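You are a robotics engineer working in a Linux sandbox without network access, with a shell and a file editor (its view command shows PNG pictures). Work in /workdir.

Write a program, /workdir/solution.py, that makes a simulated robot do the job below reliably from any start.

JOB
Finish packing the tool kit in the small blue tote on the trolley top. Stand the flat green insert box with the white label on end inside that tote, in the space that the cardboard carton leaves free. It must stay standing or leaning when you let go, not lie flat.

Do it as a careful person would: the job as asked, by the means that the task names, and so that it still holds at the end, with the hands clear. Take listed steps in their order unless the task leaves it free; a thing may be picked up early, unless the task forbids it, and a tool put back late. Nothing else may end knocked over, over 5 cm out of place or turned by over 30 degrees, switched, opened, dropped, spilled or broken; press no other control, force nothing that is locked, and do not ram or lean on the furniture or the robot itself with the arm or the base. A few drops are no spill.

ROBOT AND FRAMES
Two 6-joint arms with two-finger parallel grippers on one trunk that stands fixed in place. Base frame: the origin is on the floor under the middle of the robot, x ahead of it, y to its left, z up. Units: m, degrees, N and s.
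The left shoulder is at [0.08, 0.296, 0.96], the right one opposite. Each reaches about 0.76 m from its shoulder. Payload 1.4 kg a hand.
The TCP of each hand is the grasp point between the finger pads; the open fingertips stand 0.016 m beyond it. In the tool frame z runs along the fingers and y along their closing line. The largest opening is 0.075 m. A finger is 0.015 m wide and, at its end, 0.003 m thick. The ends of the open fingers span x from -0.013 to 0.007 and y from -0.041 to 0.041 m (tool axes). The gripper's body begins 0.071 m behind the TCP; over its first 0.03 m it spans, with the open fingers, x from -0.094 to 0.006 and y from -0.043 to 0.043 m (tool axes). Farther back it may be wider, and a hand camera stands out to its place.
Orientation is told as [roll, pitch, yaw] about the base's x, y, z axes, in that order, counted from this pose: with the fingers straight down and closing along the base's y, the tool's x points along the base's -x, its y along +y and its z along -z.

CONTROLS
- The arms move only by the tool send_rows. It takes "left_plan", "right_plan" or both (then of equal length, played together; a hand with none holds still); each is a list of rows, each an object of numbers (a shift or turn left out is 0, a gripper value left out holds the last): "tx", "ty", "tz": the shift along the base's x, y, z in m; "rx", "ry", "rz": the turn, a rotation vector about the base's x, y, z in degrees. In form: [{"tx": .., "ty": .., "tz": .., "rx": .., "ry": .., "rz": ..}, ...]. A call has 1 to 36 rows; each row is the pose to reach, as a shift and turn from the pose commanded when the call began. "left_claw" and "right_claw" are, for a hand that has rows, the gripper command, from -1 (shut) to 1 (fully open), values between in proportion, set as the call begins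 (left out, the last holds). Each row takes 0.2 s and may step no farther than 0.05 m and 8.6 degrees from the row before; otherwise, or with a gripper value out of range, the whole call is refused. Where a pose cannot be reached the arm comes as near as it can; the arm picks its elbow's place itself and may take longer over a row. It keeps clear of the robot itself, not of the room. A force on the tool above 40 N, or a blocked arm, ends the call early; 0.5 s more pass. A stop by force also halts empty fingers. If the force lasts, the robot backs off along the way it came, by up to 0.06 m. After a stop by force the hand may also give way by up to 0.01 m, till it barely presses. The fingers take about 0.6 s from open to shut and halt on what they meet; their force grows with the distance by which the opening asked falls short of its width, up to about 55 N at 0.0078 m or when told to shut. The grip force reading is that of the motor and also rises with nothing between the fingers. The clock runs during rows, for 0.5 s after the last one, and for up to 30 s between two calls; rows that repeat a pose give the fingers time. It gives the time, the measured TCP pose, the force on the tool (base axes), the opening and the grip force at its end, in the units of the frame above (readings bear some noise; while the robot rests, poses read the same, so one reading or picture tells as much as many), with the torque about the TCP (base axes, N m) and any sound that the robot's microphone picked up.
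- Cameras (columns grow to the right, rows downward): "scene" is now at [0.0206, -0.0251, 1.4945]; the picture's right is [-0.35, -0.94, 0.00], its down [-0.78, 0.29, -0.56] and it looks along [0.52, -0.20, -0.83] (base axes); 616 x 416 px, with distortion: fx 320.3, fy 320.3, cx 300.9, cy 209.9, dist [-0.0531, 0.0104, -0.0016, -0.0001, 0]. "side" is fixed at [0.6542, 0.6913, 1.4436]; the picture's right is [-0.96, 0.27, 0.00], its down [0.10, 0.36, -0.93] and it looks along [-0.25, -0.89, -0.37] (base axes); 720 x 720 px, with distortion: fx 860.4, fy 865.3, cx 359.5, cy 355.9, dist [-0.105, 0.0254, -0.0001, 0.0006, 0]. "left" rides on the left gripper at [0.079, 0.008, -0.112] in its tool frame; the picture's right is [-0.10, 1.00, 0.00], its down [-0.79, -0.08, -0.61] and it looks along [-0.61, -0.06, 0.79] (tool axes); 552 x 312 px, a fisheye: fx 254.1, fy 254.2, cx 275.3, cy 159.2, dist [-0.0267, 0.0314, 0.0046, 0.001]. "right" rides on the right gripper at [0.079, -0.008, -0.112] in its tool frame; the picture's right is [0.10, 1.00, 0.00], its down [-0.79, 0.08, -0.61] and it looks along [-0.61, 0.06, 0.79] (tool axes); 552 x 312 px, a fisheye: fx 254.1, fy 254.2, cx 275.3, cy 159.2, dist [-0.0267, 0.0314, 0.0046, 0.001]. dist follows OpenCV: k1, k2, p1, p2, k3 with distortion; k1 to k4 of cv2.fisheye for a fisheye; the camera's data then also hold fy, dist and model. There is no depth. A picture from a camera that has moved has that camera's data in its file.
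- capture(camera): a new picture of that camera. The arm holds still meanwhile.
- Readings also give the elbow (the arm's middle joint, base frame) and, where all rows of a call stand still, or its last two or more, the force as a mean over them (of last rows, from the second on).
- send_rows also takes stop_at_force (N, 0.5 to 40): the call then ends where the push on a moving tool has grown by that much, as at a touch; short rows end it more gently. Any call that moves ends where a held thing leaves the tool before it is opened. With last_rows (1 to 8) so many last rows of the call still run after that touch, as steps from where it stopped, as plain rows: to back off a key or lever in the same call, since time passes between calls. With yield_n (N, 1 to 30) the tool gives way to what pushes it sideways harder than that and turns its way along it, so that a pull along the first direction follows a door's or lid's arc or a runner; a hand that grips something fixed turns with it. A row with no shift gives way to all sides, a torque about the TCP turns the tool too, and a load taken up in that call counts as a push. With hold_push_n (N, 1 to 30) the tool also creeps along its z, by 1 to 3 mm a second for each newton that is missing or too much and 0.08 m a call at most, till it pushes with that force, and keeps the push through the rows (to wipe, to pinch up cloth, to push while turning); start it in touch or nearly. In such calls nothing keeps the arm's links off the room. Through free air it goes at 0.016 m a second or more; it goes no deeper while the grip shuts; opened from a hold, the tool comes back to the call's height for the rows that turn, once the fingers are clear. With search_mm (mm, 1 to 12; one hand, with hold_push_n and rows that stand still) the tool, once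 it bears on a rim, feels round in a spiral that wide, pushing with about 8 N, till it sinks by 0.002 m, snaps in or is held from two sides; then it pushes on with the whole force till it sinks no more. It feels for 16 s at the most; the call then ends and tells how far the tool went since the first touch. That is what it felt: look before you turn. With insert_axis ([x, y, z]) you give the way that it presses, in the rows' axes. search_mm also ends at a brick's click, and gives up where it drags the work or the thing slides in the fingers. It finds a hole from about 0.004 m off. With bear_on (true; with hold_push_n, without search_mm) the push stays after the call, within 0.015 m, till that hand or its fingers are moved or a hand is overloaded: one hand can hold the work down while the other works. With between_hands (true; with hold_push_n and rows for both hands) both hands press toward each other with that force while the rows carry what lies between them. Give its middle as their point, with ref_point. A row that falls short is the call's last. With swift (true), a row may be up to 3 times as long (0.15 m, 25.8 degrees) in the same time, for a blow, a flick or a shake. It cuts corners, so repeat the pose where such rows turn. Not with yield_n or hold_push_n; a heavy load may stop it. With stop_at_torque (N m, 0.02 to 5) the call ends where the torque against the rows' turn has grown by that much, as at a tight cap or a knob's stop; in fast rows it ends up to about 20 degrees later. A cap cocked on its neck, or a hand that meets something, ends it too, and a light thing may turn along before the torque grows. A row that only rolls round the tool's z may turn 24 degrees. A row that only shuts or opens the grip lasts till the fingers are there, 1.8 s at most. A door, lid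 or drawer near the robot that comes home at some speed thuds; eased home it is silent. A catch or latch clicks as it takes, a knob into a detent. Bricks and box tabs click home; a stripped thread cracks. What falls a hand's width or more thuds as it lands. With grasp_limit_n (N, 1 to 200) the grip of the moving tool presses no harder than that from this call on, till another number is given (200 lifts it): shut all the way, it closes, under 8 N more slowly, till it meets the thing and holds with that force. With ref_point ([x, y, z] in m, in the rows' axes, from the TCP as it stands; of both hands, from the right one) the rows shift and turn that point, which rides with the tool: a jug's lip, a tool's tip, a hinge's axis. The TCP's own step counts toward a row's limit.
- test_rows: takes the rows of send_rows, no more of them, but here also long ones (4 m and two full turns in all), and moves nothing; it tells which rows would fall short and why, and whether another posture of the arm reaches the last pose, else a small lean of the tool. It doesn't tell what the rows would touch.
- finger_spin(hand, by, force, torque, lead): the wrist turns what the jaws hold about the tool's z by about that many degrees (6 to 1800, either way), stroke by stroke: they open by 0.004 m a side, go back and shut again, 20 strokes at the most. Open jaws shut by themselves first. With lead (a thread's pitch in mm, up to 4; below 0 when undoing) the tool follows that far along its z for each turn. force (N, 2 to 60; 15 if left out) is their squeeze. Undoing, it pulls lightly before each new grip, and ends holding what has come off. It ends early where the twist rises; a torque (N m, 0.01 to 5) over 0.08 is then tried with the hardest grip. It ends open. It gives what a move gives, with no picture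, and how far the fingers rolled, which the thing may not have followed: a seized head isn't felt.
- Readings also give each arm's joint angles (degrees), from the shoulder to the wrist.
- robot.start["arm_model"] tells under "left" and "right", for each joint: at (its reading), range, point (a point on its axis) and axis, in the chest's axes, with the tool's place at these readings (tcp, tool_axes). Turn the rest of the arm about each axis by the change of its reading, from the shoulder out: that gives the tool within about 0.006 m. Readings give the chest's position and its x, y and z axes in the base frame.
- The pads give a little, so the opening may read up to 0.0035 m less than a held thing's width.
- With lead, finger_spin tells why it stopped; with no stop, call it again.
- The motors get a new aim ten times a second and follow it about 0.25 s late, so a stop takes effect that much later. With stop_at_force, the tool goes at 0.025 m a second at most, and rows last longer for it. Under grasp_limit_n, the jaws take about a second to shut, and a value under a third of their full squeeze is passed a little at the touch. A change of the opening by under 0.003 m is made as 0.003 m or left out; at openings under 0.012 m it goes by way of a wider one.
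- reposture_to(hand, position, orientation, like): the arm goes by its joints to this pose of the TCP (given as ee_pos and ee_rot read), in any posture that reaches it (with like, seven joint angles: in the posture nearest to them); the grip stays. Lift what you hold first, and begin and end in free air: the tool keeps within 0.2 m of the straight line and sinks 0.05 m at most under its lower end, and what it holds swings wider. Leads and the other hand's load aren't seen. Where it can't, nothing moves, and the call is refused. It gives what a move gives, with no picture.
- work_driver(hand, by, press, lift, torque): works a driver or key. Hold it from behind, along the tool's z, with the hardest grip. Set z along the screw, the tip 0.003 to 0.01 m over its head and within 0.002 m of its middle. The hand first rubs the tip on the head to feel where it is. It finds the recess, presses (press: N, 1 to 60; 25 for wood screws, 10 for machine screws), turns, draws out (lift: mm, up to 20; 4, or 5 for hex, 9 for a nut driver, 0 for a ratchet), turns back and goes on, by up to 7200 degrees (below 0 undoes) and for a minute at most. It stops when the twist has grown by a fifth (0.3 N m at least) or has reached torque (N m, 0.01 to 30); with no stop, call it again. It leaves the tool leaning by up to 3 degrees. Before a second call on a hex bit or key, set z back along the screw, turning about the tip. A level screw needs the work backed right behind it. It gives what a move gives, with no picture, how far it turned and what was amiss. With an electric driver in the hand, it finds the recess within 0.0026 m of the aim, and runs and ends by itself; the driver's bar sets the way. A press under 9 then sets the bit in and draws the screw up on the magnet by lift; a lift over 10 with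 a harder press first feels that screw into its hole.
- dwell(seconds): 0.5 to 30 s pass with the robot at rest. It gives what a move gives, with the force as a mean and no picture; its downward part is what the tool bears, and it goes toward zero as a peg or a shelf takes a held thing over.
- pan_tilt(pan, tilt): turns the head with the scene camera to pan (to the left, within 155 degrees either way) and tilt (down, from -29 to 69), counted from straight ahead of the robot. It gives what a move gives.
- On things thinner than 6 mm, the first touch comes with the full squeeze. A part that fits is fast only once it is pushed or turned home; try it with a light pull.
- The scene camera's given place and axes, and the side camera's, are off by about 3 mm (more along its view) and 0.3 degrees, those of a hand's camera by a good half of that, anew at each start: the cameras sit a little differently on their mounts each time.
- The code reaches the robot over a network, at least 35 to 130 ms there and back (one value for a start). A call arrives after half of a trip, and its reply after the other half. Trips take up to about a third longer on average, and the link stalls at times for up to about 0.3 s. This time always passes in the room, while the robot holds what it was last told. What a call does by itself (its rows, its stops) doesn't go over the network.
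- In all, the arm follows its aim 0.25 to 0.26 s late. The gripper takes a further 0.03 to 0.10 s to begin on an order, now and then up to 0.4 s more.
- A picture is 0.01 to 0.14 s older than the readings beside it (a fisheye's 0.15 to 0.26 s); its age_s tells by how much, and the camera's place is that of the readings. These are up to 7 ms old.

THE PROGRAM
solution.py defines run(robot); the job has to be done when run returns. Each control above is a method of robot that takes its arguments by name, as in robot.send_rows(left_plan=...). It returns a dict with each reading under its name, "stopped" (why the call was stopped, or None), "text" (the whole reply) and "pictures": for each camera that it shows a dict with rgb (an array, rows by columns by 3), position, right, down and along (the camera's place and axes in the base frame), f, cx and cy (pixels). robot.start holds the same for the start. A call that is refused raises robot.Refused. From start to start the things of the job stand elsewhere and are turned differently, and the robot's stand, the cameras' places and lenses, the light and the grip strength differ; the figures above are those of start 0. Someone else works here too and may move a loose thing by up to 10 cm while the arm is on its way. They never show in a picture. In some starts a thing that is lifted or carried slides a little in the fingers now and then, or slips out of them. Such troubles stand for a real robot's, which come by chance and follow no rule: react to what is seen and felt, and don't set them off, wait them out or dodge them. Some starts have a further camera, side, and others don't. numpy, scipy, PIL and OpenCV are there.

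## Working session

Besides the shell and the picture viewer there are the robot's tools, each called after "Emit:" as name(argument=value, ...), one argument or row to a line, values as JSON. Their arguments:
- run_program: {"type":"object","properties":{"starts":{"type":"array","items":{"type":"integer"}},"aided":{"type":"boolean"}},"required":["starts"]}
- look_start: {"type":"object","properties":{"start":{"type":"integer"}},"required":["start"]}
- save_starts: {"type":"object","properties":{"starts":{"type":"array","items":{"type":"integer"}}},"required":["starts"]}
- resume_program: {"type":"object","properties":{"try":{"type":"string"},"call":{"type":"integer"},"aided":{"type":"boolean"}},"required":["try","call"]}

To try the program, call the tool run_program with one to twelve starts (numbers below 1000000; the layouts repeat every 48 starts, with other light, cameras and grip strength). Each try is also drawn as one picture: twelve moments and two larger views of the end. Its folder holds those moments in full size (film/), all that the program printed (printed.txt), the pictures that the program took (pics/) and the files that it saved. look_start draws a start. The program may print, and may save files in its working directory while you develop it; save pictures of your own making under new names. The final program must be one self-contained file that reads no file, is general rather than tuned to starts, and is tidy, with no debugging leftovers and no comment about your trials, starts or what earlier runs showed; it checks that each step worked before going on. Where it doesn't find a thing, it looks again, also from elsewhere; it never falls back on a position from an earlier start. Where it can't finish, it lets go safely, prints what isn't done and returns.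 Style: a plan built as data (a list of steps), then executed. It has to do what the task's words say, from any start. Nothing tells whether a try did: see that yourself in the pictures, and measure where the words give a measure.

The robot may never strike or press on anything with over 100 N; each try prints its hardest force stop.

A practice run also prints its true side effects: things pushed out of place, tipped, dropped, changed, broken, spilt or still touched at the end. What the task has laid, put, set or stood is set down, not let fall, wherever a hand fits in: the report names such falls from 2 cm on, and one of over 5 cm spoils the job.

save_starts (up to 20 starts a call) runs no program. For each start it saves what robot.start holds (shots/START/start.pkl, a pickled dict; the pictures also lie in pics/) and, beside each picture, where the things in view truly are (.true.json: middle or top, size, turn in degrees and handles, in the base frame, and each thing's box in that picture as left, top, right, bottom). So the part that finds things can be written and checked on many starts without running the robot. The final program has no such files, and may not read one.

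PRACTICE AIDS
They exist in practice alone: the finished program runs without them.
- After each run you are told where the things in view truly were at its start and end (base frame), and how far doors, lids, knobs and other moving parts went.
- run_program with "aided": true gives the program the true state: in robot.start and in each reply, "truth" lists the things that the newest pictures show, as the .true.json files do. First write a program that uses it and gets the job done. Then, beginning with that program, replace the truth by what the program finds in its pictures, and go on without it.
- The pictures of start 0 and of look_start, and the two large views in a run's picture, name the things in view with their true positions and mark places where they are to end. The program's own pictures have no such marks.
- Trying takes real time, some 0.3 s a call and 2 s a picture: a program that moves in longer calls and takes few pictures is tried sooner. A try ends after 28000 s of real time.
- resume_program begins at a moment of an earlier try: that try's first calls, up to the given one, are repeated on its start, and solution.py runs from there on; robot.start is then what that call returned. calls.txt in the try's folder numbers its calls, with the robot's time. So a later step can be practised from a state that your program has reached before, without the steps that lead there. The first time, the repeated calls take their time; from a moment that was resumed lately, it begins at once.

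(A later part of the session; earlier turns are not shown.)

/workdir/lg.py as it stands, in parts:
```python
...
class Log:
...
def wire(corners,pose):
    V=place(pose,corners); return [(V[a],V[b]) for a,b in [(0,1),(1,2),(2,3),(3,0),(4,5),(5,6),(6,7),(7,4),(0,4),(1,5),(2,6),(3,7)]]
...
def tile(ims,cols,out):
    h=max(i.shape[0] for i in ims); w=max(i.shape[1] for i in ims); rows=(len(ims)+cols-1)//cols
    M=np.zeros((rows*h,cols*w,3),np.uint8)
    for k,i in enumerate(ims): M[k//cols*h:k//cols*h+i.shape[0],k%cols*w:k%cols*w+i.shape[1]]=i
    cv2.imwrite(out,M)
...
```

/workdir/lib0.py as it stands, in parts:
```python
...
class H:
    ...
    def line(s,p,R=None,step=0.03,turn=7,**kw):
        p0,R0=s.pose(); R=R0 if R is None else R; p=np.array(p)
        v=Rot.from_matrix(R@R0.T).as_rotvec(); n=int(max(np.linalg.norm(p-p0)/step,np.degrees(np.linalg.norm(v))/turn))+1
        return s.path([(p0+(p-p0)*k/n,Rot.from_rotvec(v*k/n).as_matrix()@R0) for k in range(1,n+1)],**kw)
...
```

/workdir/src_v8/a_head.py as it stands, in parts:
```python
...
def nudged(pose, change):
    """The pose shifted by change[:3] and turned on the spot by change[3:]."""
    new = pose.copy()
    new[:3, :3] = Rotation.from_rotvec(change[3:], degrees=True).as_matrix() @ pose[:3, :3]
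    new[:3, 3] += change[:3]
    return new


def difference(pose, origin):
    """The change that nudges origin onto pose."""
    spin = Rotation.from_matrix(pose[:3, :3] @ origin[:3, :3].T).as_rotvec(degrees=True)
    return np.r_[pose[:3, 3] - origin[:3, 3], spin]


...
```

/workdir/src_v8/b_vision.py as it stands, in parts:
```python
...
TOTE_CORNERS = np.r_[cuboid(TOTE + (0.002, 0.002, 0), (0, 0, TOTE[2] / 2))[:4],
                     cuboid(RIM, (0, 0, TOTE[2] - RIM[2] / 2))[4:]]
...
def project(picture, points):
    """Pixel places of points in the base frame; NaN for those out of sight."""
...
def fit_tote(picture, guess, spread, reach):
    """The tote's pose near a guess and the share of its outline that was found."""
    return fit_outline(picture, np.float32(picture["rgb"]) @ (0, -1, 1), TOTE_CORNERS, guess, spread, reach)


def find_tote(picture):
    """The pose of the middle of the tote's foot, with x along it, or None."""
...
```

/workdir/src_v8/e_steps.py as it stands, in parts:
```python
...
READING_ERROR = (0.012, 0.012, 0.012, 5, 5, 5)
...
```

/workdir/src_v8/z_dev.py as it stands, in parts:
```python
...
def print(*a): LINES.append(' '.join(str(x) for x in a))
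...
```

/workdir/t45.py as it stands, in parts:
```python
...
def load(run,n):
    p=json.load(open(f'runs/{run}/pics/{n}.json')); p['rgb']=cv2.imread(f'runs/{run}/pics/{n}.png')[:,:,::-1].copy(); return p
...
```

```bash
cd /workdir && cat src/b_vision.py
```

```text
# ------------------------------------------------------------------ vision

FACES = [(3, 2, 1, 0), (4, 5, 6, 7), (0, 1, 5, 4), (1, 2, 6, 5), (2, 3, 7, 6), (3, 0, 4, 7)]
LID_CORNERS = cuboid(LID, (0, 0, (BOX[2] - LID[2]) / 2))
BASE_CORNERS = cuboid(BOX - (0, 0, LID[2]), (0, 0, LID[2] / 2))
TOTE_CORNERS = np.r_[cuboid(TOTE + (0.002, 0.002, 0), (0, 0, TOTE[2] / 2))[:4],
                     cuboid(RIM, (0, 0, TOTE[2] - RIM[2] / 2))[4:]]
CELL, FINE_CELL = 0.002, 0.0008
WORK_AREA = (0.15, 1.10, -0.65, 0.55)
PROBES = np.diag([2e-4] * 3 + [0.2] * 3)
ON_THE_TOP = (0.05, 0.05, 0.0002, 0.05, 0.05, 20)

Face = namedtuple("Face", "label_up view")


def project(picture, points):
    """Pixel places of points in the base frame; NaN for those out of sight."""
    axes = np.array([picture["right"], picture["down"], picture["along"]])
    x, y, z = np.moveaxis((points - np.asarray(picture["position"])) @ axes.T, -1, 0)
    k = picture["dist"]
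    radius = np.hypot(x, y) + 1e-9
    angle = np.arctan2(radius, z)
    if picture["model"] == "fisheye":
        scale = angle * np.polyval([k[3], k[2], k[1], k[0], 1], angle ** 2) / radius
        u, v = x * scale, y * scale
    else:
        a, b = x / np.maximum(z, 1e-3), y / np.maximum(z, 1e-3)
        r2 = a * a + b * b
        scale = np.polyval([k[4], k[1], k[0], 1], r2)
        u = a * scale + 2 * k[2] * a * b + k[3] * (r2 + 2 * a * a)
        v = b * scale + k[2] * (r2 + 2 * b * b) + 2 * k[3] * a * b
    pixels = np.stack([picture["f"] * u + picture["cx"], picture["fy"] * v + picture["cy"]], -1)
    return np.where((angle < 1.05)[..., None], pixels, np.nan)


def sample(image, pixels):
    """The image's values at an array of pixel places; NaN outside it."""
    at = np.nan_to_num(pixels, nan=-9).astype(np.float32)
    return cv2.remap(np.float32(image), at[..., 0], at[..., 1], cv2.INTER_LINEAR,
                     borderValue=(np.nan,) * 3)


def top_view(picture, height, area=WORK_AREA):
    """The points of a level plane and the colours that the picture shows there."""
    x, y = np.meshgrid(np.arange(*area[:2], CELL), np.arange(*area[2:], CELL), indexing="ij")
    points = np.stack([x, y, np.full_like(x, height)], -1)
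    return points, sample(picture["rgb"], project(picture, points))


def tints(colours):
    """Red and blue against green as log ratios, which a shadow leaves alone."""
    logs = np.log(np.float32(colours) + 8)
    return logs[..., 0] - logs[..., 1], logs[..., 2] - logs[..., 1]


def is_blue(colours):
    red, blue = tints(colours)
    return (blue > 0.35) & (red < -0.2)


def is_mat(colours):
    red, blue = tints(colours)
    return (red < -0.25) & (blue < 0.1) & (colours[..., 1] > 25)


def is_card(colours):
    red, blue = tints(colours)
    return (red > 0.05) & (blue < -0.2) & (colours[..., 0] > 50)


def paleness(colours, mat_red):
    """1 on the label and the clear lid, 0 on the mat, the tote and the hand."""
    red, blue = tints(colours)
    neutral = np.clip((red + 0.42) / 0.2, 0, 1) * (red < 0.25) * (np.abs(blue) < 0.35)
    bright = np.clip((colours[..., 0] / mat_red - 0.9) / 0.8, 0, 1)
    return np.nan_to_num(neutral * bright)


def greenness(colours):
    """1 on the box's own vivid green, 0 on the duller mat and on all else."""
    red, blue = tints(colours)
    return np.nan_to_num(np.clip((-0.65 - red) / 0.25, 0, 1) * (blue < 0.1))


def extra_green(colours):
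    return colours[..., 1] - np.maximum(colours[..., 0], 0.45 * colours[..., 2])


def likeness(colours, label_up, mat_red=20):
    return paleness(colours, mat_red) if label_up else greenness(colours)


def blobs(mask):
    """The connected patches of a mask, largest first."""
    mask = cv2.morphologyEx(np.uint8(mask), cv2.MORPH_OPEN, np.ones((3, 3), np.uint8))
    _, labels, stats, _ = cv2.connectedComponentsWithStats(mask)
    return [labels == k + 1 for k in np.argsort(-stats[1:, cv2.CC_STAT_AREA])[:4]]


def outline(corners, pose, eye):
    """Points along the edges that bound a body seen from eye, and their directions."""
    at = place(pose, corners)
    edges = set()
    for face in FACES:
        a, b, c = at[list(face[:3])]
        if np.cross(b - a, c - b) @ (eye - a) > 0:
            edges ^= {frozenset(pair) for pair in zip(face, face[1:] + face[:1])}
    points, ways = [], []
    for a, b in (corners[sorted(edge)] for edge in edges or [(4, 5)]):
        length = norm(b - a)
        if length > 0.02:
            points.append(a + np.linspace(0.1, 0.9, 10 + int(length / 0.01))[:, None] * (b - a))
            ways.append(np.tile((b - a) / length, (len(points[-1]), 1)))
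    return np.concatenate(points), np.concatenate(ways)


def improve(change, misses, spread, weigh):
    """One Gauss-Newton step on the change of a pose, held back by its spread."""
    miss = misses(change)
    slope = np.stack([(miss - misses(change + probe)) / probe.sum() for probe in PROBES], 1)
    known = np.isfinite(slope).all(1)
    slope, miss, weight = slope[known], miss[known], weigh(miss)[known]
    stiffness = np.array(spread) ** -2.0
    return change + np.linalg.solve(slope.T * weight @ slope + np.diag(stiffness),
                                    slope.T @ (weight * miss) - change * stiffness)


def fit_outline(picture, image, corners, guess, spread, reach):
    """Fit a body to the edges of an image that is brighter on it than round it.

    spread tells how far each of the six coordinates may stray from the guess,
    and reach how many pixels off the edges may be. Returns the pose and the
    share of the outline that lies on an edge.
    """
    image = cv2.GaussianBlur(np.float32(image), (0, 0), 0.7)
    change = np.zeros(6)
    for span in np.geomspace(reach, 2, 6):
        pose = nudged(guess, change)
        points, ways = outline(corners, pose, np.asarray(picture["position"]))
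        pixels = project(picture, place(pose, points))
        along = project(picture, place(pose, points + 1e-3 * ways)) - pixels
        along /= norm(along, axis=1, keepdims=True)
        out = along[:, ::-1] * (1, -1)
        middle = project(picture, place(pose, corners).mean(0))
        out *= np.sign(np.sum(out * (pixels - middle), 1, keepdims=True))
        steps = np.arange(-span - 0.5, span + 0.6, 0.25)
        rays = pixels[:, None] + steps[:, None] * out[:, None]
        profile = sum(sample(image, rays + k * along[:, None]) for k in (-1, 0, 1)) / 3
        drop = np.nan_to_num(profile[:, :-4] - profile[:, 4:])
        peak = np.argmax(drop * np.exp(-0.5 * (steps[2:-2] / span) ** 2), 1)
        peak = np.clip(peak, 1, drop.shape[1] - 2)
        before, strength, after = (drop[np.arange(len(peak)), peak + k] for k in (-1, 0, 1))
        rest = 0.125 * (before - after) / np.minimum(before + after - 2 * strength, -1e-6)
        seen = strength > 4
        edge = (pixels + (steps[2 + peak] + np.clip(rest, -0.25, 0.25))[:, None] * out)[seen]

        def misses(trial):
            pixels = project(picture, place(nudged(guess, trial), points[seen]))
            return np.sum((edge - pixels) * out[seen], 1)

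        trust = np.minimum(strength[seen] / 12, 1)
        for _ in range(4):
            change = improve(change, misses, spread, lambda miss: trust / (1 + (4 * miss / span) ** 2))
    in_sight = np.isfinite(profile[:, len(steps) // 2]).sum()
    return nudged(guess, change), np.sum(np.abs(misses(change)) < 1) / max(in_sight, 0.3 * len(points))


def find_top(picture):
    """The outline of the trolley's green top, or None."""
    points, colours = top_view(picture, TOP)
    mat = is_mat(colours) & (colours[..., 1] > 0.62 * np.nanmedian(colours[is_mat(colours), 1]))
    found = blobs(cv2.erode(np.uint8(mat), np.ones((5, 5), np.uint8)))
    if not found or found[0].sum() * CELL ** 2 < 0.1:
        return None
    return cv2.convexHull(np.float32(points[found[0], :2]))[:, 0]


def fit_tote(picture, guess, spread, reach):
    """The tote's pose near a guess and the share of its outline that was found."""
    return fit_outline(picture, np.float32(picture["rgb"]) @ (0, -1, 1), TOTE_CORNERS, guess, spread, reach)


def find_tote(picture):
    """The pose of the middle of the tote's foot, with x along it, or None."""
    points, colours = top_view(picture, TOP + TOTE[2])
    for blob in blobs(is_blue(colours)):
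        seen = np.float32(points[blob, :2])
        if not 0.015 < len(seen) * CELL ** 2 < 0.09:
            continue
        hull = cv2.convexHull(seen)[:, 0]
        ways = turn("z", np.arange(0, 360, 7.5))[:, :2, 0]
        eye = np.asarray(picture["position"])
        squeeze = (eye[2] - TOP - TOTE[2]) / (eye[2] - TOP - TOTE_CORNERS[:, 2:])
        best = None
        for yaw in range(0, 180, 3):
            pose = shift(*hull.mean(0), TOP) @ turn("z", yaw)
            for _ in range(3):
                drawn = eye[:2] + (place(pose, TOTE_CORNERS)[:, :2] - eye[:2]) * squeeze
                gaps = (hull @ ways.T).max(0) - (drawn @ ways.T).max(0)
                pose[:2, 3] += 2 * gaps @ ways / len(ways)
            if best is None or np.abs(gaps).mean() < best[0]:
                best = np.abs(gaps).mean(), pose
        pose, share = fit_tote(picture, best[1], ON_THE_TOP, 7)
        if share > 0.6:
            return pose
    return None


def find_carton(picture, tote):
    """The stretch of the tote's length that the carton takes up, or None."""
    x, y = np.meshgrid(*(np.arange(-half, half, CELL) for half in TOTE_INSIDE / 2), indexing="ij")
    inside = np.stack([x, y, np.full_like(x, TOTE_FLOOR - TOP + CARTON_HEIGHT)], -1)
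    found = blobs(is_card(sample(picture["rgb"], project(picture, place(tote, inside)))))
    if not found or found[0].sum() * CELL ** 2 < 0.0004:
        return None
    return x[found[0]].min(), x[found[0]].max()


def find_clutter(picture, top):
    """Poses and half sizes of the dark things on the top."""
    points, colours = top_view(picture, TOP + 0.02)
    red, blue = tints(colours)
    grey = (np.abs(red) < 0.2) & (np.abs(blue) < 0.3)
    dark = grey & (colours[..., 1] < np.median(colours[is_mat(colours), 1]))
    corners = np.int32((top - points[0, 0, :2]) / CELL)[:, ::-1]
    on_top = cv2.erode(cv2.fillConvexPoly(np.zeros(dark.shape, np.uint8), corners, 1), np.ones((15, 15)))
    found = [blob for blob in blobs(dark & on_top) if blob.sum() * CELL ** 2 > 0.004]
    return [(shift(*middle, TOP) @ turn("z", yaw), np.r_[np.divide(size, 2), 0.05])
            for middle, size, yaw in (cv2.minAreaRect(np.float32(points[blob, :2])) for blob in found)]


def match_box(picture, height, area, label_up, least):
    """Level poses at which the picture shows something like the box's upper face, best first."""
    points, colours = top_view(picture, height + BOX[2], area)
    mat = is_mat(colours)
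    like = np.float32(likeness(colours, label_up, max(np.median(colours[mat, 0]), 35) if mat.any() else 35))
    unknown = np.float32(is_blue(colours))
    steps = np.arange(-34, 35) * CELL
    cells = np.stack(np.meshgrid(steps, steps, indexing="ij"), -1)
    yaws, scores = range(0, 180, 6), []
    for yaw in yaws:
        beyond = (np.abs(cells @ turn("z", yaw)[:2, :2]) - LID[:2] / 2).max(-1)
        parts = beyond < -0.002, abs(beyond - 0.008) < 0.004
        core, ring = (np.float32(part / part.sum()) for part in parts)
        in_sight = np.maximum(1 - 0.8 * cv2.filter2D(unknown, -1, core), 0.5)
        scores.append(cv2.filter2D(like, -1, core - ring) / in_sight)
    best = np.max(scores, 0)
    while best.max() > least:
        at = np.unravel_index(np.argmax(best), best.shape)
        yaw = yaws[np.argmax([score[at] for score in scores])]
        yield shift(*points[at][:2], height + BOX[2] / 2) @ turn("z", yaw)
        best[norm(points - points[at], axis=-1) < 0.05] = 0


def fit_box(picture, guess, label_up, spread, reach):
    """The box's pose near a guess and the share of the outline of its upper part that was found."""
    rgb = np.float32(picture["rgb"])
    image, corners = (rgb[..., ::2].min(-1), LID_CORNERS) if label_up else (extra_green(rgb), BASE_CORNERS)
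    return fit_outline(picture, image, corners, guess, spread, reach)


def find_box(picture, room, spread):
    """The pose of the box where it lies flat on the top, and whether its label is up; or None.

    spread tells how far from flat it may seem to this camera.
    """
    for label_up, least_outline in ((True, 0.6), (False, 0.4)):
        for guess in match_box(picture, TOP, WORK_AREA, label_up, 0.72):
            ray = np.linspace(guess[:3, 3], picture["position"], 200)
            if room.on_top(ray[0]) > 0 and not room.in_tote(ray[0]) and room.distance(ray).min() > 0.002:
                reach = 0.012 * picture["f"] / norm(ray[-1] - ray[0])
                if fit_box(picture, guess, label_up, spread, reach)[1] > least_outline:
                    return fit_box(picture, guess, label_up, ON_THE_TOP, reach)[0], label_up
    return None


def shows_box(picture, poses):
    """Whether the picture shows the upper half of the box's face at one of these poses."""
    x, y = grid(np.linspace(0, 0.042, 12), np.linspace(-0.013, 0.013, 7))
    colours = sample(picture["rgb"], project(picture, place(poses, np.c_[x, y, 0 * x + BOX[2] / 2])))
    return max(likeness(colours, label_up).mean(-1).max() for label_up in (True, False)) > 0.7


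def face_view(picture, pose, label_up, margin=(0, 0)):
    """The upper face of a box at this pose, straightened: its label, or else its green against the rest."""
    rows, columns = np.add((56, 21) if label_up else (70, 33), margin)
    x, y = np.mgrid[-rows:rows + 1, -columns:columns + 1] * FINE_CELL
    colours = sample(picture["rgb"], project(picture, place(pose, np.stack([x, y, 0 * x + BOX[2] / 2], -1))))
    view = np.log(colours[..., 1] + 8) if label_up else extra_green(colours)
    hidden = np.isnan(colours[..., 1]) | (is_blue(colours) & label_up)
    return np.where(cv2.dilate(np.uint8(hidden), np.ones((7, 7))), np.nan, view)


def detail(view, blur):
    """The detail of a view at one scale, free of light and shade."""
    known = np.isfinite(view)
    fine, coarse = (cv2.GaussianBlur(np.nan_to_num(view), (0, 0), width)
                    / (cv2.GaussianBlur(np.float32(known), (0, 0), width) + 1e-6)
                    for width in (blur, 3 * blur))
    rest = np.where(known, fine - coarse, np.nan)
    return rest / np.sqrt(np.nansum(rest ** 2) / (known.sum() + 1) + 1e-6)


def track_face(picture, face, guesses, spread):
    """The box's pose at which an earlier view of its face fits the picture, and how well it fits.

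    The search begins round each of the guesses, of which the first is the likeliest.
    """
    margin, starts = np.array([35, 12]), []
    for guess in guesses:
        wide = face_view(picture, guess, face.label_up, margin)
        image, template = (np.float32(np.nan_to_num(detail(view, 2))) for view in (wide, face.view))
        scores = cv2.matchTemplate(image, template, cv2.TM_CCORR_NORMED)
        offset = np.unravel_index(np.argmax(scores), scores.shape) - margin
        starts.append((scores.max(), guess @ shift(*offset * FINE_CELL)))
    change = difference(max(starts, key=lambda start: start[0])[1], guesses[0])
    for blur in (3, 1.5):

        def misses(trial):
            view = face_view(picture, nudged(guesses[0], trial), face.label_up)
            return (detail(face.view + 0 * view, blur) - detail(view + 0 * face.view, blur)).ravel()

        for _ in range(8):
            change = improve(change, misses, spread, lambda miss: 0.2 / blur ** 2 / (1 + (2 * miss) ** 2))
    miss = misses(change)
    miss = miss[np.isfinite(miss)]
    fit = 1 - np.mean(miss ** 2) / 2 if len(miss) > 0.35 * face.view.size else 0
    return nudged(guesses[0], change), fit


def seen_from(picture, frame):
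    """The same picture with its camera told in another frame."""
    axes = {name: np.asarray(picture[name]) @ frame[:3, :3] for name in ("right", "down", "along")}
    return {**picture, **axes, "position": (picture["position"] - frame[:3, 3]) @ frame[:3, :3]}
```

```bash
cd /workdir && cat src/c_arm.py src/z_dev.py lg.py; cat t64.py; ls; ls runs 2>/dev/null | tail -5
```

```text
# ------------------------------------------------------ the arm and its room

# The right arm: its shoulder, its links, the wrist and the camera in the tool's frame, the joints' ranges.
BASE = np.array([0.06, -0.30, 0.96])
SHOULDER_OUT = 0.02
LINKS = np.array([0.264, 0.2523, 0.074])
ELBOW_BEND = 13.76
LEAST_ELBOW = 30
WRIST = np.array([-0.044, 0.0, -0.1663])
CAMERA = np.array([0.079, -0.008, -0.112])
JOINT_RANGE = np.array([[-148, -88, 2, -88, 2, -118], [173, 118, 175, 88, 178, 118]])
TIP = 0.016
FULL_OPENING = 0.075

# The joints are soft: a tool bears on something if its command lies well below it and it feels a push.
FREE_PUSH, LIGHT_PUSH = 0.012, 0.005
BEARING_FORCE = 4.5

BOX_POINTS = grid(np.linspace(-0.5, 0.5, 9), (-0.5, 0.5), (-0.5, 0.5)).T * BOX


def arm_chain(joints):
    """Tool poses, places of the elbow and the two wrist joints, and the wrist's frames."""
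    swing, shoulder, elbow, pitch, side, roll = np.moveaxis(joints, -1, 0)
    slopes = np.radians(np.stack([shoulder, shoulder + elbow - ELBOW_BEND, shoulder + elbow + pitch], -1))
    out, up = np.cumsum(LINKS * np.sin(slopes), -1), np.cumsum(LINKS * np.cos(slopes), -1)
    knots = BASE + place(turn("z", swing), np.stack([SHOULDER_OUT + out, 0 * out, up], -1))
    wrist = turn("z", swing) @ turn("y", shoulder + elbow + pitch)
    wrist[..., :3, 3] = knots[..., 2, :]
    return wrist @ turn("x", side - 90) @ turn("z", roll) @ shift(*-WRIST), knots, wrist


def solve_arm(poses):
    """Joint angles for tool poses, and the ease of each: below 0 it is out of reach."""
    x, y, z = np.moveaxis(place(poses, WRIST[None])[..., 0, :] - BASE, -1, 0)
    swing = np.degrees(np.arctan2(y, x))
    m = turn("z", -swing) @ poses
    pitch = np.arctan2(m[..., 0, 2], m[..., 2, 2]) % (2 * np.pi)
    side = np.arcsin(np.clip(-m[..., 1, 2], -1, 1))
    roll = np.arctan2(m[..., 1, 0], m[..., 1, 1])
    upper, fore, stub = LINKS
    out, up = np.hypot(x, y) - SHOULDER_OUT - stub * np.sin(pitch), z - stub * np.cos(pitch)
    span = np.hypot(out, up)
    bend = np.arccos(np.clip((span ** 2 - upper ** 2 - fore ** 2) / (2 * upper * fore), -1, 1))
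    shoulder = np.degrees(np.arctan2(out, up) - np.arctan2(fore * np.sin(bend), upper + fore * np.cos(bend)))
    elbow = np.degrees(bend) + ELBOW_BEND
    joints = np.stack([swing, shoulder, elbow, np.degrees(pitch) - shoulder - elbow,
                       np.degrees(side) + 90, np.degrees(roll)], -1)
    to_stops = np.minimum(joints - JOINT_RANGE[0], JOINT_RANGE[1] - joints).min(-1)
    return joints, np.minimum(upper + fore - span, 0.002 * to_stops)


def unstretched(joints):
    """The joint angles with the arm drawn in from its full stretch, where it does not follow well."""
    return joints + max(0, LEAST_ELBOW - joints[2]) * np.array([0, -0.5, 1, -0.5, 0, 0])


def drawn_in(pose):
    """The tool pose, moved toward the shoulder if it would stretch the arm."""
    return arm_chain(unstretched(solve_arm(pose)[0]))[0]


def hand_balls(opening):
    """Balls (x, y, z, radius; tool frame) that cover the hand, the four at its tips first."""
    half = opening / 2
    wide = max(0.045, half + 0.026)
    tip = [(-0.009, 0.002, TIP), (0.007, 0.002, TIP),
           (0.007, 0.005, 0.006), (-0.016, 0.004, 0.007), (-0.022, 0.005, 0)]
    balls = [[(x, s * (half + y), z, 0) for x, y, z in tip for s in (-1, 1)]]
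    for s in (-1, 1):
        balls += [np.linspace((0.007, s * (half + 0.009), -0.008, 0), (0.007, s * wide, -0.06, 0), 5),
                  np.linspace((-0.031, s * (half + 0.007), -0.011, 0),
                              (-0.05, s * (half + 0.012), -0.033, 0), 3),
                  np.linspace((-0.07, s * (half + 0.015), -0.044, 0), (-0.095, s * wide, -0.055, 0), 3)]
        balls += [np.linspace((0.008, s * wide, z, 0), (-0.097, s * wide, z, 0), 8) for z in (-0.058, -0.08)]
    balls += [np.linspace((x, -0.03, -0.072, 0.01), (x, 0.03, -0.072, 0.01), 4) for x in (-0.002, -0.088)]
    balls += [np.linspace((-0.044, 0, -0.1, 0.033), (-0.044, 0, -0.17, 0.033), 4),
              np.linspace((-0.01, -0.004, -0.112, 0.008), (0.07, -0.008, -0.122, 0.008), 8),
              [(0.084, -0.008, -0.122, 0.021), (-0.088, 0, -0.105, 0.02)]]
    return np.concatenate(balls)


def outside(points, half):
    """Signed distance of points from a rectangle or cuboid round the origin."""
    beyond = np.abs(points) - half
    return norm(np.maximum(beyond, 0), axis=-1) + np.minimum(beyond.max(-1), 0)


class Room(namedtuple("Room", "top tote carton clutter tried", defaults=[()])):
    """The top's outline, the tote's pose, the carton's stretch in it and the other things on the top.

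    tried lists the tool poses that were reached for since the last grasp.
    """

    def on_top(self, point):
        """How far inside the edge of the top a point lies."""
        return cv2.pointPolygonTest(self.top, (float(point[0]), float(point[1])), True)

    def in_tote(self, point):
        return outside(place(inv(self.tote), point[None])[0, :2], TOTE[:2] / 2) < 0

    def distance(self, points):
        """Distance of points from the tote, the carton, the top's right side and the other things."""
        local = place(inv(self.tote), points)
        wall = np.maximum(outside(local[..., :2], RIM[:2] / 2), -outside(local[..., :2], TOTE_INSIDE / 2))
        above = local[..., 2] - TOTE[2]
        gaps = [np.where((wall > 0) & (above > 0), np.hypot(wall, above), np.maximum(wall, above)),
                outside(local - (np.mean(self.carton), 0, 0),
                        (np.ptp(self.carton) / 2, 0.035, TOTE_FLOOR - TOP + CARTON_HEIGHT)),
                points[..., 1] - self.top[:, 1].min() + 0.025]
        gaps += [outside(place(inv(pose), points), half) for pose, half in self.clutter]
        return np.min(gaps, axis=0)

    def box_gap(self, poses):
        """For poses of the box, its distance from the other things."""
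        return self.distance(place(poses, BOX_POINTS)).min(-1)

    def clearance(self, joints, opening, grip=None):
        """The least gap round the arm and the box in its grip; fingertips may touch the top."""
        tool, knots, wrist = arm_chain(joints)
        balls = hand_balls(opening)
        if grip is not None:
            balls = np.r_[balls, np.c_[place(inv(grip), BOX_POINTS), np.zeros(len(BOX_POINTS))]]
        share = np.linspace(0, 1, 5)[:, None]
        forearm = knots[..., 1:2, :] * (1 - share) + knots[..., :1, :] * share
        motor = place(wrist, np.array([(-0.045, 0, 0), (-0.07, 0, 0)]))
        points = np.concatenate([place(tool, balls[:, :3]), forearm, motor], -2)
        radii = np.r_[balls[:, 3], 0.05, 0.035, 0.035, 0.04, 0.06, 0.04, 0.04]
        height = points[..., 2] - TOP
        height[..., np.flatnonzero(norm(balls[:, :3], axis=1) < 0.075)] += 0.03
        return (np.minimum(self.distance(points), height) - radii).min(-1)

    def leeway(self, poses, opening):
        """For tool poses, the lesser of the clearance and the (scaled) ease of reach."""
        joints, ease = solve_arm(poses)
        ease, within = np.array(0.7 * ease), ease > 0
        ease[within] = np.minimum(ease[within], self.clearance(joints[within], opening))
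        return ease


def claw(opening):
    return 2 * opening / FULL_OPENING - 1


class Trouble(Exception):
    """A step did not work."""


class Hand:
    """The right arm, moved by rows, with its newest reading.

    push is how far its command lies below the tool, touches whether it has
    settled on something and camera_offset corrects its camera's place (tool frame).
    """

    def __init__(self, robot):
        self.robot = robot
        self.reading = robot.start
        self.push, self.touches = 0.0, False
        self.camera_offset = np.zeros(3)

    @property
    def pose(self):
        roll, pitch, yaw = self.reading["right_ee_rot"]
        attitude = turn("z", yaw) @ turn("y", pitch) @ turn("x", roll) @ turn("y", 180)
        return shift(*self.reading["right_ee_pos"]) @ attitude

    @property
    def joints(self):
        return np.delete(self.reading["right_joint angles"], 2)

    @property
    def opening(self):
        return self.reading["right_gripper_width"]

    @property
    def upward_force(self):
        return self.reading["right_ft_force"][2]

    def follow(self, poses, **options):
        """Run through the poses; tells whether that went without a stop."""
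        origin = self.pose
        for first in range(0, len(poses), 36):
            part = poses[first:first + 36]
            rows = [dict(zip(("tx", "ty", "tz", "rx", "ry", "rz"), difference(pose, origin).tolist()))
                    for pose in part]
            self.reading = self.robot.send_rows(right_plan=rows, **options)
            if self.reading["stopped"]:
                self.push = 0.0
                return False
            origin = part[-1]
        self.push += (self.pose - origin)[2, 3]
        return True

    def glide(self, goal, stride=0.015, **options):
        """Go to a pose along a straight line."""
        goal = drawn_in(goal)
        change = difference(goal, self.pose)
        count = int(max(norm(change[:3]) / stride, norm(change[3:]) / 5)) + 1
        return self.follow(between(self.pose, goal, count + 1)[1:], **options)

    def ease_off(self):
        """Lighten the push on whatever the tool has come down on; tells whether it bears on something."""
        bears = self.push > FREE_PUSH and self.upward_force > BEARING_FORCE
        if bears:
            self.glide(shift(z=self.push - LIGHT_PUSH) @ self.pose)
        return bears

    def settle(self, goal, tolerance=0.0015, stride=0.015):
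        """Go to a pose and make up for the joints' sag and friction, but go no lower than a touch."""
        aim, self.touches = drawn_in(goal), False
        for _ in range(5):
            if not self.glide(aim, stride):
                raise Trouble(self.reading["stopped"])
            if self.ease_off():
                aim, self.touches = shift(z=(self.pose - aim)[2, 3]) @ aim, True
            if small(difference(aim, self.pose), tolerance, 1.5):
                break
        if norm((goal - self.pose)[:3, 3]) > tolerance + (0.01 if self.touches else 0.006):
            raise Trouble("the hand does not get to its place")

    def travel(self, room, joints, grip=None, **options):
        """Go to a set of joint angles, clear of what stands in the room."""
        poses = route(room, unstretched(self.joints), unstretched(joints), self.opening, grip)
        if not self.follow(poses, **options):
            raise Trouble(self.reading["stopped"])
        self.push = 0.0
        if norm((poses[-1] - self.pose)[:3, 3]) > 0.04:
            raise Trouble("the arm does not get to its place")

    def reposture(self, joints):
        """Go by the joints, which alone brings back an elbow that has bent the wrong way."""
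        pose = arm_chain(joints)[0] @ turn("y", 180)
        self.reading = self.robot.reposture_to(
            hand="right", position=pose[:3, 3].tolist(), like=np.insert(joints, 2, 0).tolist(),
            orientation=Rotation.from_matrix(pose[:3, :3]).as_euler("xyz", degrees=True).tolist())

    def jaws(self, opening, **options):
        self.follow([self.pose] * 4, right_claw=claw(opening), **options)

    def look(self, camera):
        picture = self.robot.capture(camera=camera)["pictures"][camera]
        offset = self.pose[:3, :3] @ self.camera_offset if camera == "right" else np.zeros(3)
        return {**picture, "position": picture["position"] + offset}


def route(room, start, goal, opening, grip=None):
    """Tool poses from one set of joint angles to another, arching over or round what is in the way."""
    t = np.linspace(0, 1, 121)[:, None]
    blend, arch = t * t * (3 - 2 * t), np.sin(np.pi * t)
    best = -np.inf, None
    for swing, lift in sorted(product((0, -8, -16), (0, 8, 16, 24, 34)), key=lambda way: way[1] - 2 * way[0]):
        joints = start + (goal - start) * blend + arch * (swing, -lift, 0, 0, 0, 0)
        gaps = room.clearance(joints, opening, grip) if room else np.ones(len(t))
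        wanted = np.minimum(0.035, np.minimum(gaps[0] + 0.1 * t[:, 0], gaps[-1] + 0.1 * (1 - t[:, 0])))
        if (gaps - wanted).min() > best[0]:
            best = (gaps - wanted).min(), joints, gaps.min() - min(0.003, gaps[0], gaps[-1])
        if best[0] > -0.004:
            break
    if best[2] < -0.003:
        raise Trouble("no free way for the arm")
    poses = arm_chain(best[1])[0]
    moves = np.array([difference(b, a) for a, b in zip(poses, poses[1:])])
    stride = 0.032 if grip is None else 0.02
    effort = np.maximum(norm(moves[:, :3], axis=1) / stride, norm(moves[:, 3:], axis=1) / 6.5)
    effort = np.r_[0, np.cumsum(effort + 0.03)]
    marks = np.linspace(0, effort[-1], int(effort[-1]) + 2)[1:]
    return arm_chain(np.stack([np.interp(marks, effort, angles) for angles in best[1].T], -1))[0]




# ---- development wrapper
import pickle
def heading(pose): return np.degrees(np.arctan2(pose[1, 0], pose[0, 0]))
def tiltof(g): return round(np.degrees(np.arctan2(-g[0,2],-g[2,2])),1)
LOG=[]; SEEN=[0]; LINES=[]
real_print=print
def print(*a): LINES.append(' '.join(str(x) for x in a))
class Spy:
    def __init__(s,r): s.r=r; s.start=r.start; s.Refused=r.Refused
    def __getattr__(s,n):
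        f=getattr(s.r,n)
        def g(**kw):
            o=f(**kw); LOG.append((n,kw,o))
            if o.get('stopped'): print('   STOP',len(LOG),o['stopped'])
            if n=='capture':
                out=[]
                for t in o.get('truth',[]):
                    if t['name']=='carbide insert box': out.append(('box',t['centre'],t['yaw'],t['tilt'],t['foot_top_z']))
                    if t['name']=='small parts tote': out.append(('tote',t['centre'][:2],t['yaw']))
                if out and out!=SEEN[0]: print('      [%d %s]'%(len(LOG),kw['camera']),*out)
                SEEN[0]=out
            return o
        return g
def note(*a):
    if a[0]=='STEP':
        h=a[2].hand; l=h.reading
        print('%d %s: t'%(len(LOG),a[1]),l['t'],l['right_ee_pos'],l['right_ee_rot'],'F',l['right_ft_force'],'w',l['right_gripper_width'],l['right_grasp_force'],'q',h.joints)
    else: print('  ',len(LOG),*[round(float(x),3) if isinstance(x,(float,np.floating)) else x for x in a])
real_run=run
def run(robot):
    np.set_printoptions(precision=4,suppress=True,linewidth=200)
    robot=Spy(robot)
    try: real_run(robot)
    finally:
        pickle.dump((robot.start,LOG),open('log.pkl','wb')); open('notes.txt','w').write('\n'.join(LINES)+'\n')
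        real_print(' '.join(l.split()[2]+('' if l.split()[3]=='True' else '(down)') if 'MOVE' in l else '!'+l.split('could not ')[1][:16].replace(' ','_') if 'Trouble' in l else 'SLIP' if 'left the tool' in l else 'STOP' if 'STOP' in l else l[:15] for l in LINES if any(w in l for w in ('STOP','Trouble','MOVE','done')))[:400])
exec(''.join(open('/workdir/src/'+f).read() for f in ('a_head.py','b_vision.py','c_arm.py','d_plan.py')))
import pickle,dev,time,sys
np.set_printoptions(precision=4,suppress=True,linewidth=200)
class Log:
    def __init__(s,run): s.start,s.L=pickle.load(open(f'/workdir/runs/{run}/log.pkl','rb'))
    def pic(s,n):
        nm,kw,o=s.L[n-1]; return o['pictures'][kw['camera']]
    def hand(s,n):
        class R: start=s.start
        h=Hand(R)
        for nm,kw,o in s.L[:n]:
            if 'right_ee_pos' in o: h.reading=o
        return h
    def true(s,n,name='carbide insert box'):
        for t in s.L[n-1][2].get('truth',[]):
            if t['name']==name: return t
    def caps(s,cam): return [i+1 for i,(nm,kw,o) in enumerate(s.L) if nm=='capture' and kw['camera']==cam]
def wire(corners,pose):
    V=place(pose,corners); return [(V[a],V[b]) for a,b in [(0,1),(1,2),(2,3),(3,0),(4,5),(5,6),(6,7),(7,4),(0,4),(1,5),(2,6),(3,7)]]
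def tiltof(g): return np.degrees(np.arctan2(-g[0,2],-g[2,2]))
def tile(ims,cols,out):
    h=max(i.shape[0] for i in ims); w=max(i.shape[1] for i in ims); rows=(len(ims)+cols-1)//cols
    M=np.zeros((rows*h,cols*w,3),np.uint8)
    for k,i in enumerate(ims): M[k//cols*h:k//cols*h+i.shape[0],k%cols*w:k%cols*w+i.shape[1]]=i
    cv2.imwrite(out,M)
def heading(pose): return np.degrees(np.arctan2(pose[1, 0], pose[0, 0]))
exec(open('lg.py').read())
import json
from PIL import Image
def pic(n):
    d='runs/041_start14438/pics/'+n; p=json.load(open(d+'.json')); p['rgb']=np.array(Image.open(d+'.png').convert('RGB')); return p
p=pic('039_scene'); tote=find_tote(p); print(tote[:3,3],find_carton(p,tote))
p=pic('060_scene'); t2,s=fit_tote(p,tote,ON_THE_TOP,5); print(difference(t2,tote),s,find_carton(p,t2))
p=pic('063_right')
for sp in ((0.003,0.003,0.003,1,1,1),(0.012,0.012,0.012,5,5,5)):
    t,f=fit_tote(p,tote,sp,45); print(f,difference(t,tote))
tile([cv2.imread('runs/041_start14438/pics/%s_right.png'%n) for n in ('051','056','059','063')],2,'m14438.png')
cases.pkl
dev.py
exp.py
exp0.npy
final.pkl
final_v1.py
final_v2.py
final_v3.py
final_v4.py
lg.py
lib0.py
lst.py
m14438.png
m9630.png
mk.sh
mkexp.py
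mkfinal.sh
mont.py
nt.sh
o1.txt
o2.txt
pics
rel.py
runs
shots
solution.py
src
src_v1
src_v2
src_v3
src_v4
src_v5
src_v6
src_v7
src_v8
start0
t1.py
t10.py
t11.py
t12.py
t13.py
t14.py
t15.py
t16.py
t17.py
t18.py
t19.py
t2.py
t20.py
t21.py
t22.py
t23.py
t24.py
t25.py
t26.py
t3.py
t30.py
t31.py
t32.py
t33.py
t34.py
t35.py
t36.py
t37.py
t38.py
t39.py
t4.py
t40.py
t41.py
t42.py
t42v.py
t43.py
t44.py
t45.py
t46.py
t47.py
t48.py
t49.py
t5.py
t50.py
t6.py
t60.py
t61.py
t62.py
t63.py
t64.py
t7.py
t8.py
t9.py
v_4817.png
v_4817b.png
v_t34.png
v_t38.png
v_t40.png
v_t48.png
041_start14444
041_start14445
041_start14446
041_start14447
042_start14438
```

```bash
cd /workdir && python t64.py; cat runs/041_start14438/printed.txt | head -30; sed -n 50,80p runs/041_start14438/calls.txt | cut -c1-220; ls runs/041_start14438/pics | tr '\n' ' '
```

```text
[ 0.6058 -0.0253  0.9   ] (np.float64(-0.093), np.float64(-0.016999999999999932))
[-0.0002  0.0014 -0.      0.0002 -0.0002  0.3256] 0.5202702702702703 None
0.46153846153846156 [-0.005  -0.0022 -0.0007 -3.5132  4.7547 -0.5334]
0.3380281690140845 [-0.0001 -0.0013  0.0037 -3.6468  9.1933 -0.4165]
Trouble: could not close in on it: the box is not where it was
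Trouble: could not lower it further: the box cannot be stood from this grip
Trouble: could not choose a free place: no wall of the tote can be reached
Trouble: could not choose a free place: no wall of the tote can be reached
Trouble: could not choose a free place: no wall of the tote can be reached
Trouble: could not find the box and a move for it: the box is not to be seen lying on the top
Trouble: could not find the box and a move for it: the box is not to be seen lying on the top
Not done: the insert box is not seen standing in the tote.
50 76.7 s send_rows
51 77.5 s send_rows
52 77.6 s capture
53 79.3 s send_rows
54 84.4 s send_rows
55 86.0 s send_rows
56 87.3 s send_rows
57 92.9 s send_rows
58 94.0 s pan_tilt
59 94.0 s capture
60 96.7 s pan_tilt
61 96.8 s capture
62 99.8 s pan_tilt
63 99.8 s capture
64 106.6 s send_rows
65 106.7 s capture
66 110.4 s send_rows
67 110.4 s capture
68 116.7 s send_rows
69 118.0 s pan_tilt
70 118.1 s capture
71 120.8 s pan_tilt
72 120.9 s capture
73 123.8 s pan_tilt
74 123.9 s capture
75 130.5 s send_rows
76 130.6 s capture
77 134.1 s send_rows
78 134.2 s capture
000_left.json 000_left.png 000_right.json 000_right.png 000_scene.json 000_scene.png 000_side.json 000_side.png 005_scene.json 005_scene.png 008_right.json 008_right.png 011_right.json 011_right.png 016_right.json 016_right.png 029_scene.json 029_scene.png 032_right.json 032_right.png 034_right.json 034_right.png 039_scene.json 039_scene.png 042_right.json 042_right.png 044_right.json 044_right.png 051_right.json 051_right.png 056_right.json 056_right.png 059_right.json 059_right.png 060_scene.json 060_scene.png 063_right.json 063_right.png 072_scene.json 072_scene.png 074_scene.json 074_scene.png 076_scene.json 076_scene.png 079_right.json 079_right.png 081_right.json 081_right.png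 085_scene.json 085_scene.png 087_scene.json 087_scene.png 089_scene.json 089_scene.png 092_right.json 092_right.png 094_right.json 094_right.png 
```

```bash
cd /workdir && cat runs/042_start14438/notes.txt | cut -c1-260 | head -80
```

```text
1 move the arm out of the view: t 50.0 [0.2758, -0.3238, 1.1824] [0.3, -47.8, -6.3] F [-0.6, 3.9, -1.7] w 0.0623 0.0 q [ -6.7 -28.2  85.2  75.1  89.4  -0.3]
      [3 scene] ('box', [0.445, -0.323, 0.906], 118.0, 0, [0.9, 0.913]) ('tote', [0.6, -0.031], -90.0)
   3 MOVE stand True [ 0.4478 -0.3185] 118.675 [0.0343 0.     0.012 ] [-0.2079  0.     -0.9781] False
3 find the box and a move for it: t 50.0 [0.2758, -0.3238, 1.1824] [0.3, -47.8, -6.3] F [-0.6, 3.9, -1.7] w 0.0623 0.0 q [ -6.7 -28.2  85.2  75.1  89.4  -0.3]
4 go over the box: t 57.8 [0.44, -0.3032, 0.9694] [-0.7, 11.5, 117.9] F [2.5, -1.1, 1.4] w 0.0623 0.0 q [  10.4   15.7   91.9   68.2  100.8 -108. ]
   5 sight 1.0 [-0.0034 -0.0013 -0.0095 -0.8079  2.503   2.7807]
5 find it with the hand's camera: t 57.8 [0.44, -0.3032, 0.9694] [-0.7, 11.5, 117.9] F [2.5, -1.1, 1.4] w 0.0623 0.0 q [  10.4   15.7   91.9   68.2  100.8 -108. ]
   7 miss 0.943 [-0.0076  0.0023  0.0217] [-0.0013 -0.0017 -0.0094 -0.6327  2.3546  2.5648]
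   7 height 0.023 False
7 close in on it: t 59.5 [0.4321, -0.298, 0.9312] [2.5, 11.6, 121.8] F [1.5, 0.2, 1.1] w 0.0623 0.1 q [  11.8   16.9   99.1   62.4  101.7 -109.9]
   13 miss 0.956 [-0.0007  0.0031  0.002 ] [ 0.0003 -0.0009 -0.01   -0.2662  2.2842  2.2513]
   13 height 0.002 False
13 bring the fingers round it: t 63.8 [0.4288, -0.2917, 0.9111] [3.1, 11.7, 121.8] F [-4.5, -2.1, 5.0] w 0.0625 1.0 q [  13.1   18.1  102.3   58.8  102.1 -108.4]
   16 miss 0.956 [-0.0007  0.0032  0.0018] [ 0.0002 -0.0007 -0.0097 -0.0842  2.1962  2.2084]
   16 height 0.002 True
16 feel for the top: t 65.5 [0.4286, -0.2916, 0.9113] [3.1, 11.7, 121.8] F [-5.8, -2.4, 0.8] w 0.0625 1.0 q [  13.1   18.1  102.3   58.8  102.1 -108.4]
17 grasp the box: t 68.7 [0.4285, -0.2905, 0.9113] [3.2, 11.2, 121.4] F [-0.9, -1.5, 4.0] w 0.0398 16.5 q [  13.2   18.5  101.5   59.5  101.6 -108. ]
19 lift it: t 70.8 [0.4277, -0.2796, 0.9281] [3.5, 9.9, 121.4] F [-0.9, -0.6, -2.1] w 0.0398 16.1 q [  14.4   18.4   97.3   64.7  100.5 -106.7]
      [20 right] ('box', [0.443, -0.311, 0.922], 119.0, 1, [0.914, 0.929]) ('tote', [0.6, -0.031], -90.0)
   20 held 0.952 [ 0.0015 -0.0009  0.     -0.1986  0.3839 -1.3294] [0.0352 0.0002 0.0117] 0.967
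20 check the grip: t 70.8 [0.4277, -0.2796, 0.9281] [3.5, 9.9, 121.4] F [-0.9, -0.6, -2.1] w 0.0398 16.1 q [  14.4   18.4   97.3   64.7  100.5 -106.7]
   20 stand 270.0 0.008 tilt 12.0 12.4 [ 0.035 -0.033] 74.5
21 tip it upright over the tote: t 78.0 [0.6151, 0.0058, 1.1106] [0.8, -73.8, -0.8] F [1.3, -0.5, -0.4] w 0.0398 16.2 q [ 36.8  42.2  45.8  22.  125.1  12. ]
      [22 right] ('box', [0.616, 0.011, 1.084], -88.0, 90, [1.035, 1.133]) ('tote', [0.6, -0.031], -90.0)
   22 held 0.958 [-0.001  -0.0002  0.0005 -0.0045  0.4419  0.1039] [0.0342 0.0005 0.0126] 0.966
22 check the grip again: t 78.0 [0.6151, 0.0058, 1.1106] [0.8, -73.8, -0.8] F [1.3, -0.5, -0.4] w 0.0398 16.2 q [ 36.8  42.2  45.8  22.  125.1  12. ]
   23 check tote 0.534 [-0.0004  0.0015 -0.      0.     -0.0001  0.3465]
23 check the tote: t 78.0 [0.6151, 0.0058, 1.1106] [0.8, -73.8, -0.8] F [1.3, -0.5, -0.4] w 0.0398 16.2 q [ 36.8  42.2  45.8  22.  125.1  12. ]
   23 stand 270.0 0.007 tilt 12.0 11.9 [ 0.03  -0.033] 73.0
      [26 right] ('box', [0.622, 0.014, 1.036], -40.0, 86, [0.987, 1.086]) ('tote', [0.6, -0.031], -90.0)
   26 held 0.982 [ 0.0001  0.      0.      0.1719 -0.4036  0.003 ] [0.0345 0.0004 0.0124] 0.967
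   26 tote 0.859 [-0.0001 -0.0237 -0.0048 -3.4259  2.2374  1.6872]
26 dip its foot into the tote: t 80.7 [0.625, 0.0051, 1.0637] [3.0, -69.6, -2.4] F [-4.8, -3.5, -2.8] w 0.0398 16.5 q [ 35.5  44.7  48.8  20.8 122.3  14.6]
   26 stand 270.0 0.006 tilt 12.0 12.3 [ 0.04  -0.036] 74.5
      [28 right] ('box', [0.634, 0.009, 1.003], -6.0, 82, [0.954, 1.052]) ('tote', [0.6, -0.031], -90.0)
   28 held 0.95 [ 0.0001 -0.0004 -0.0001  0.5347  1.7968  0.1189] [0.0341 0.0007 0.0134] 0.733
   28 tote 0.868 [ 0.0005  0.0001  0.0006  0.2144  0.1775 -0.0336]
28 lower it further: t 82.3 [0.6383, 0.0015, 1.0312] [-3.3, -65.6, 4.9] F [-7.9, -5.1, -4.3] w 0.0398 15.8 q [ 33.9  50.3  42.8  25.1 119.4  13.3]
   28 stand 270.0 0.005 tilt 12.0 10.5 [ 0.045 -0.036] 73.0
   34 foot miss [-0.      0.0006  0.003   0.0647  0.044   0.0892]
   34 down [ 0.0455 -0.0359  0.008 ] 72.963
      [35 right] ('box', [0.641, 0.01, 0.954], 0.0, 76, [0.906, 1.002]) ('tote', [0.6, -0.031], -90.0)
35 set its foot on the floor: t 88.5 [0.6495, 0.0033, 0.9837] [-3.1, -59.9, 5.3] F [5.1, 3.8, 1.7] w 0.0398 16.5 q [ 32.8  59.9  31.6  32.6 116.5  15. ]
36 let it lean on the wall: t 90.1 [0.6502, 0.0029, 0.9827] [-3.0, -60.1, 5.0] F [1.2, 0.9, 0.3] w 0.0536 0.1 q [ 32.7  59.7  32.1  32.  116.7  15. ]
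37 draw the fingers back: t 91.7 [0.6233, 0.0007, 0.9922] [-3.4, -59.8, 5.3] F [7.7, 4.1, 1.5] w 0.0536 0.1 q [ 34.1  49.8  48.2  26.7 117.9  16. ]
38 rise out of the tote: t 94.6 [0.6162, 0.0077, 1.1043] [1.0, -73.2, -0.7] F [-2.6, -1.9, -2.9] w 0.0536 0.1 q [ 36.8  42.8  45.5  22.3 124.6  12.4]
39 move the arm out of the view: t 99.4 [0.2772, -0.3222, 1.2024] [0.6, -50.1, -7.3] F [0.7, 2.5, 3.0] w 0.0536 0.1 q [ -5.5 -26.7  80.1  76.5  90.8   1.1]
      [41 scene] ('box', [0.645, 0.011, 0.953], 0.0, 72, [0.905, 1.0]) ('tote', [0.6, -0.031], -90.0)
41 find the box and a move for it: t 99.4 [0.2772, -0.3222, 1.2024] [0.6, -50.1, -7.3] F [0.7, 2.5, 3.0] w 0.0536 0.1 q [ -5.5 -26.7  80.1  76.5  90.8   1.1]
The job is done: the insert box stands on end in the tote.
```

```bash
cd /workdir && grep -h -E "^ +[0-9]+ tote " runs/03[5-9]*/notes.txt runs/04*/notes.txt 2>/dev/null | wc -l; for d in runs/03[0-9]* runs/04*; do [ -f $d/notes.txt ] && grep -E "^ +[0-9]+ tote " $d/notes.txt | awk -v d=$(basename $d) '{ if ($3<0.85) print d, $0}'; done | cut -c1-140; ls runs | cut -d_ -f1 | uniq -c | tail -15
```

```text
52
032_start455    270 tote 0.848 [-0.001   0.0081  0.0142  2.0923 -3.1033  1.1783]
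032_start455    272 tote 0.843 [-0.0019  0.0019 -0.0004 -0.1078  0.4349  0.5281]
034_start311    153 tote 0.833 [-0.0013  0.0031  0.0156  1.9671 -3.0129  0.5757]
039_start4817    92 tote 0.845 [ 0.0019 -0.0062 -0.0029  0.8158  0.7991 -1.208 ]
039_start65    152 tote 0.825 [-0.0062 -0.0038 -0.003   0.5566  1.1604 -1.639 ]
040_start1023    61 tote 0.846 [-0.0071  0.0111  0.0143  2.3417 -2.7249 -1.5638]
040_start1058    63 tote 0.0 [0. 0. 0. 0. 0. 0.]
040_start1058    66 tote 0.838 [-0.0002 -0.0037 -0.008   0.5128  2.3342 -1.1764]
040_start1081    59 tote 0.845 [-0.0046  0.0051 -0.0023  1.4582  0.8803 -0.2309]
040_start1081    61 tote 0.848 [-0.0005 -0.0004 -0.0001 -0.0352 -0.4459 -0.2625]
040_start9602    58 tote 0.841 [ 0.0006  0.0015 -0.0064  0.7938  2.013  -0.5944]
040_start9625    51 tote 0.839 [-0.0028  0.0022 -0.0026  1.4342  0.8816 -0.2592]
     12 028
     12 029
     12 030
     12 031
     12 032
      1 033
     12 034
     12 035
     12 036
     12 037
      1 038
     12 039
     12 040
     12 041
      1 042
```

```bash
cd /workdir && cat > t65.py <<'E'
exec(open('lg.py').read())
import json
from PIL import Image
def pic(n):
    d='runs/041_start14438/pics/'+n; p=json.load(open(d+'.json')); p['rgb']=np.array(Image.open(d+'.png').convert('RGB')); return p
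def draw(p,poses):
    im=cv2.resize(p['rgb'][...,::-1].copy(),None,fx=1.6,fy=1.6)
    for pose,c in poses:
        for a,b in wire(TOTE_CORNERS,pose):
            px=project(p,np.linspace(a,b,40))*1.6
            for u,v in zip(px,px[1:]):
                if np.isfinite(u).all() and np.isfinite(v).all(): cv2.line(im,tuple(np.int32(u).tolist()),tuple(np.int32(v).tolist()),c,1)
    return im
if __name__=='__main__':
    tote=find_tote(pic('039_scene')); p=pic('063_right')
    t,f=fit_tote(p,tote,READING_ERROR if 0 else (0.012,0.012,0.012,5,5,5),45)
    good=nudged(tote,np.array([-0.0001,-0.0237,-0.0048,-3.4259,2.2374,1.6872]))
    t2,f2=fit_tote(p,good,(0.012,0.012,0.012,5,5,5),45); print(f2,difference(t2,tote))
    lg=Log('042_start14438'); q=lg.pic(26)
    tile([draw(p,[(tote,(0,0,255)),(t,(0,255,255)),(t2,(0,255,0))]),draw(q,[(tote,(0,0,255)),(good,(0,255,0))])],1,'v65.png')
E
python t65.py
```

```text
0.0 [-0.0001 -0.0237 -0.0048 -3.4259  2.2374  1.6872]
```

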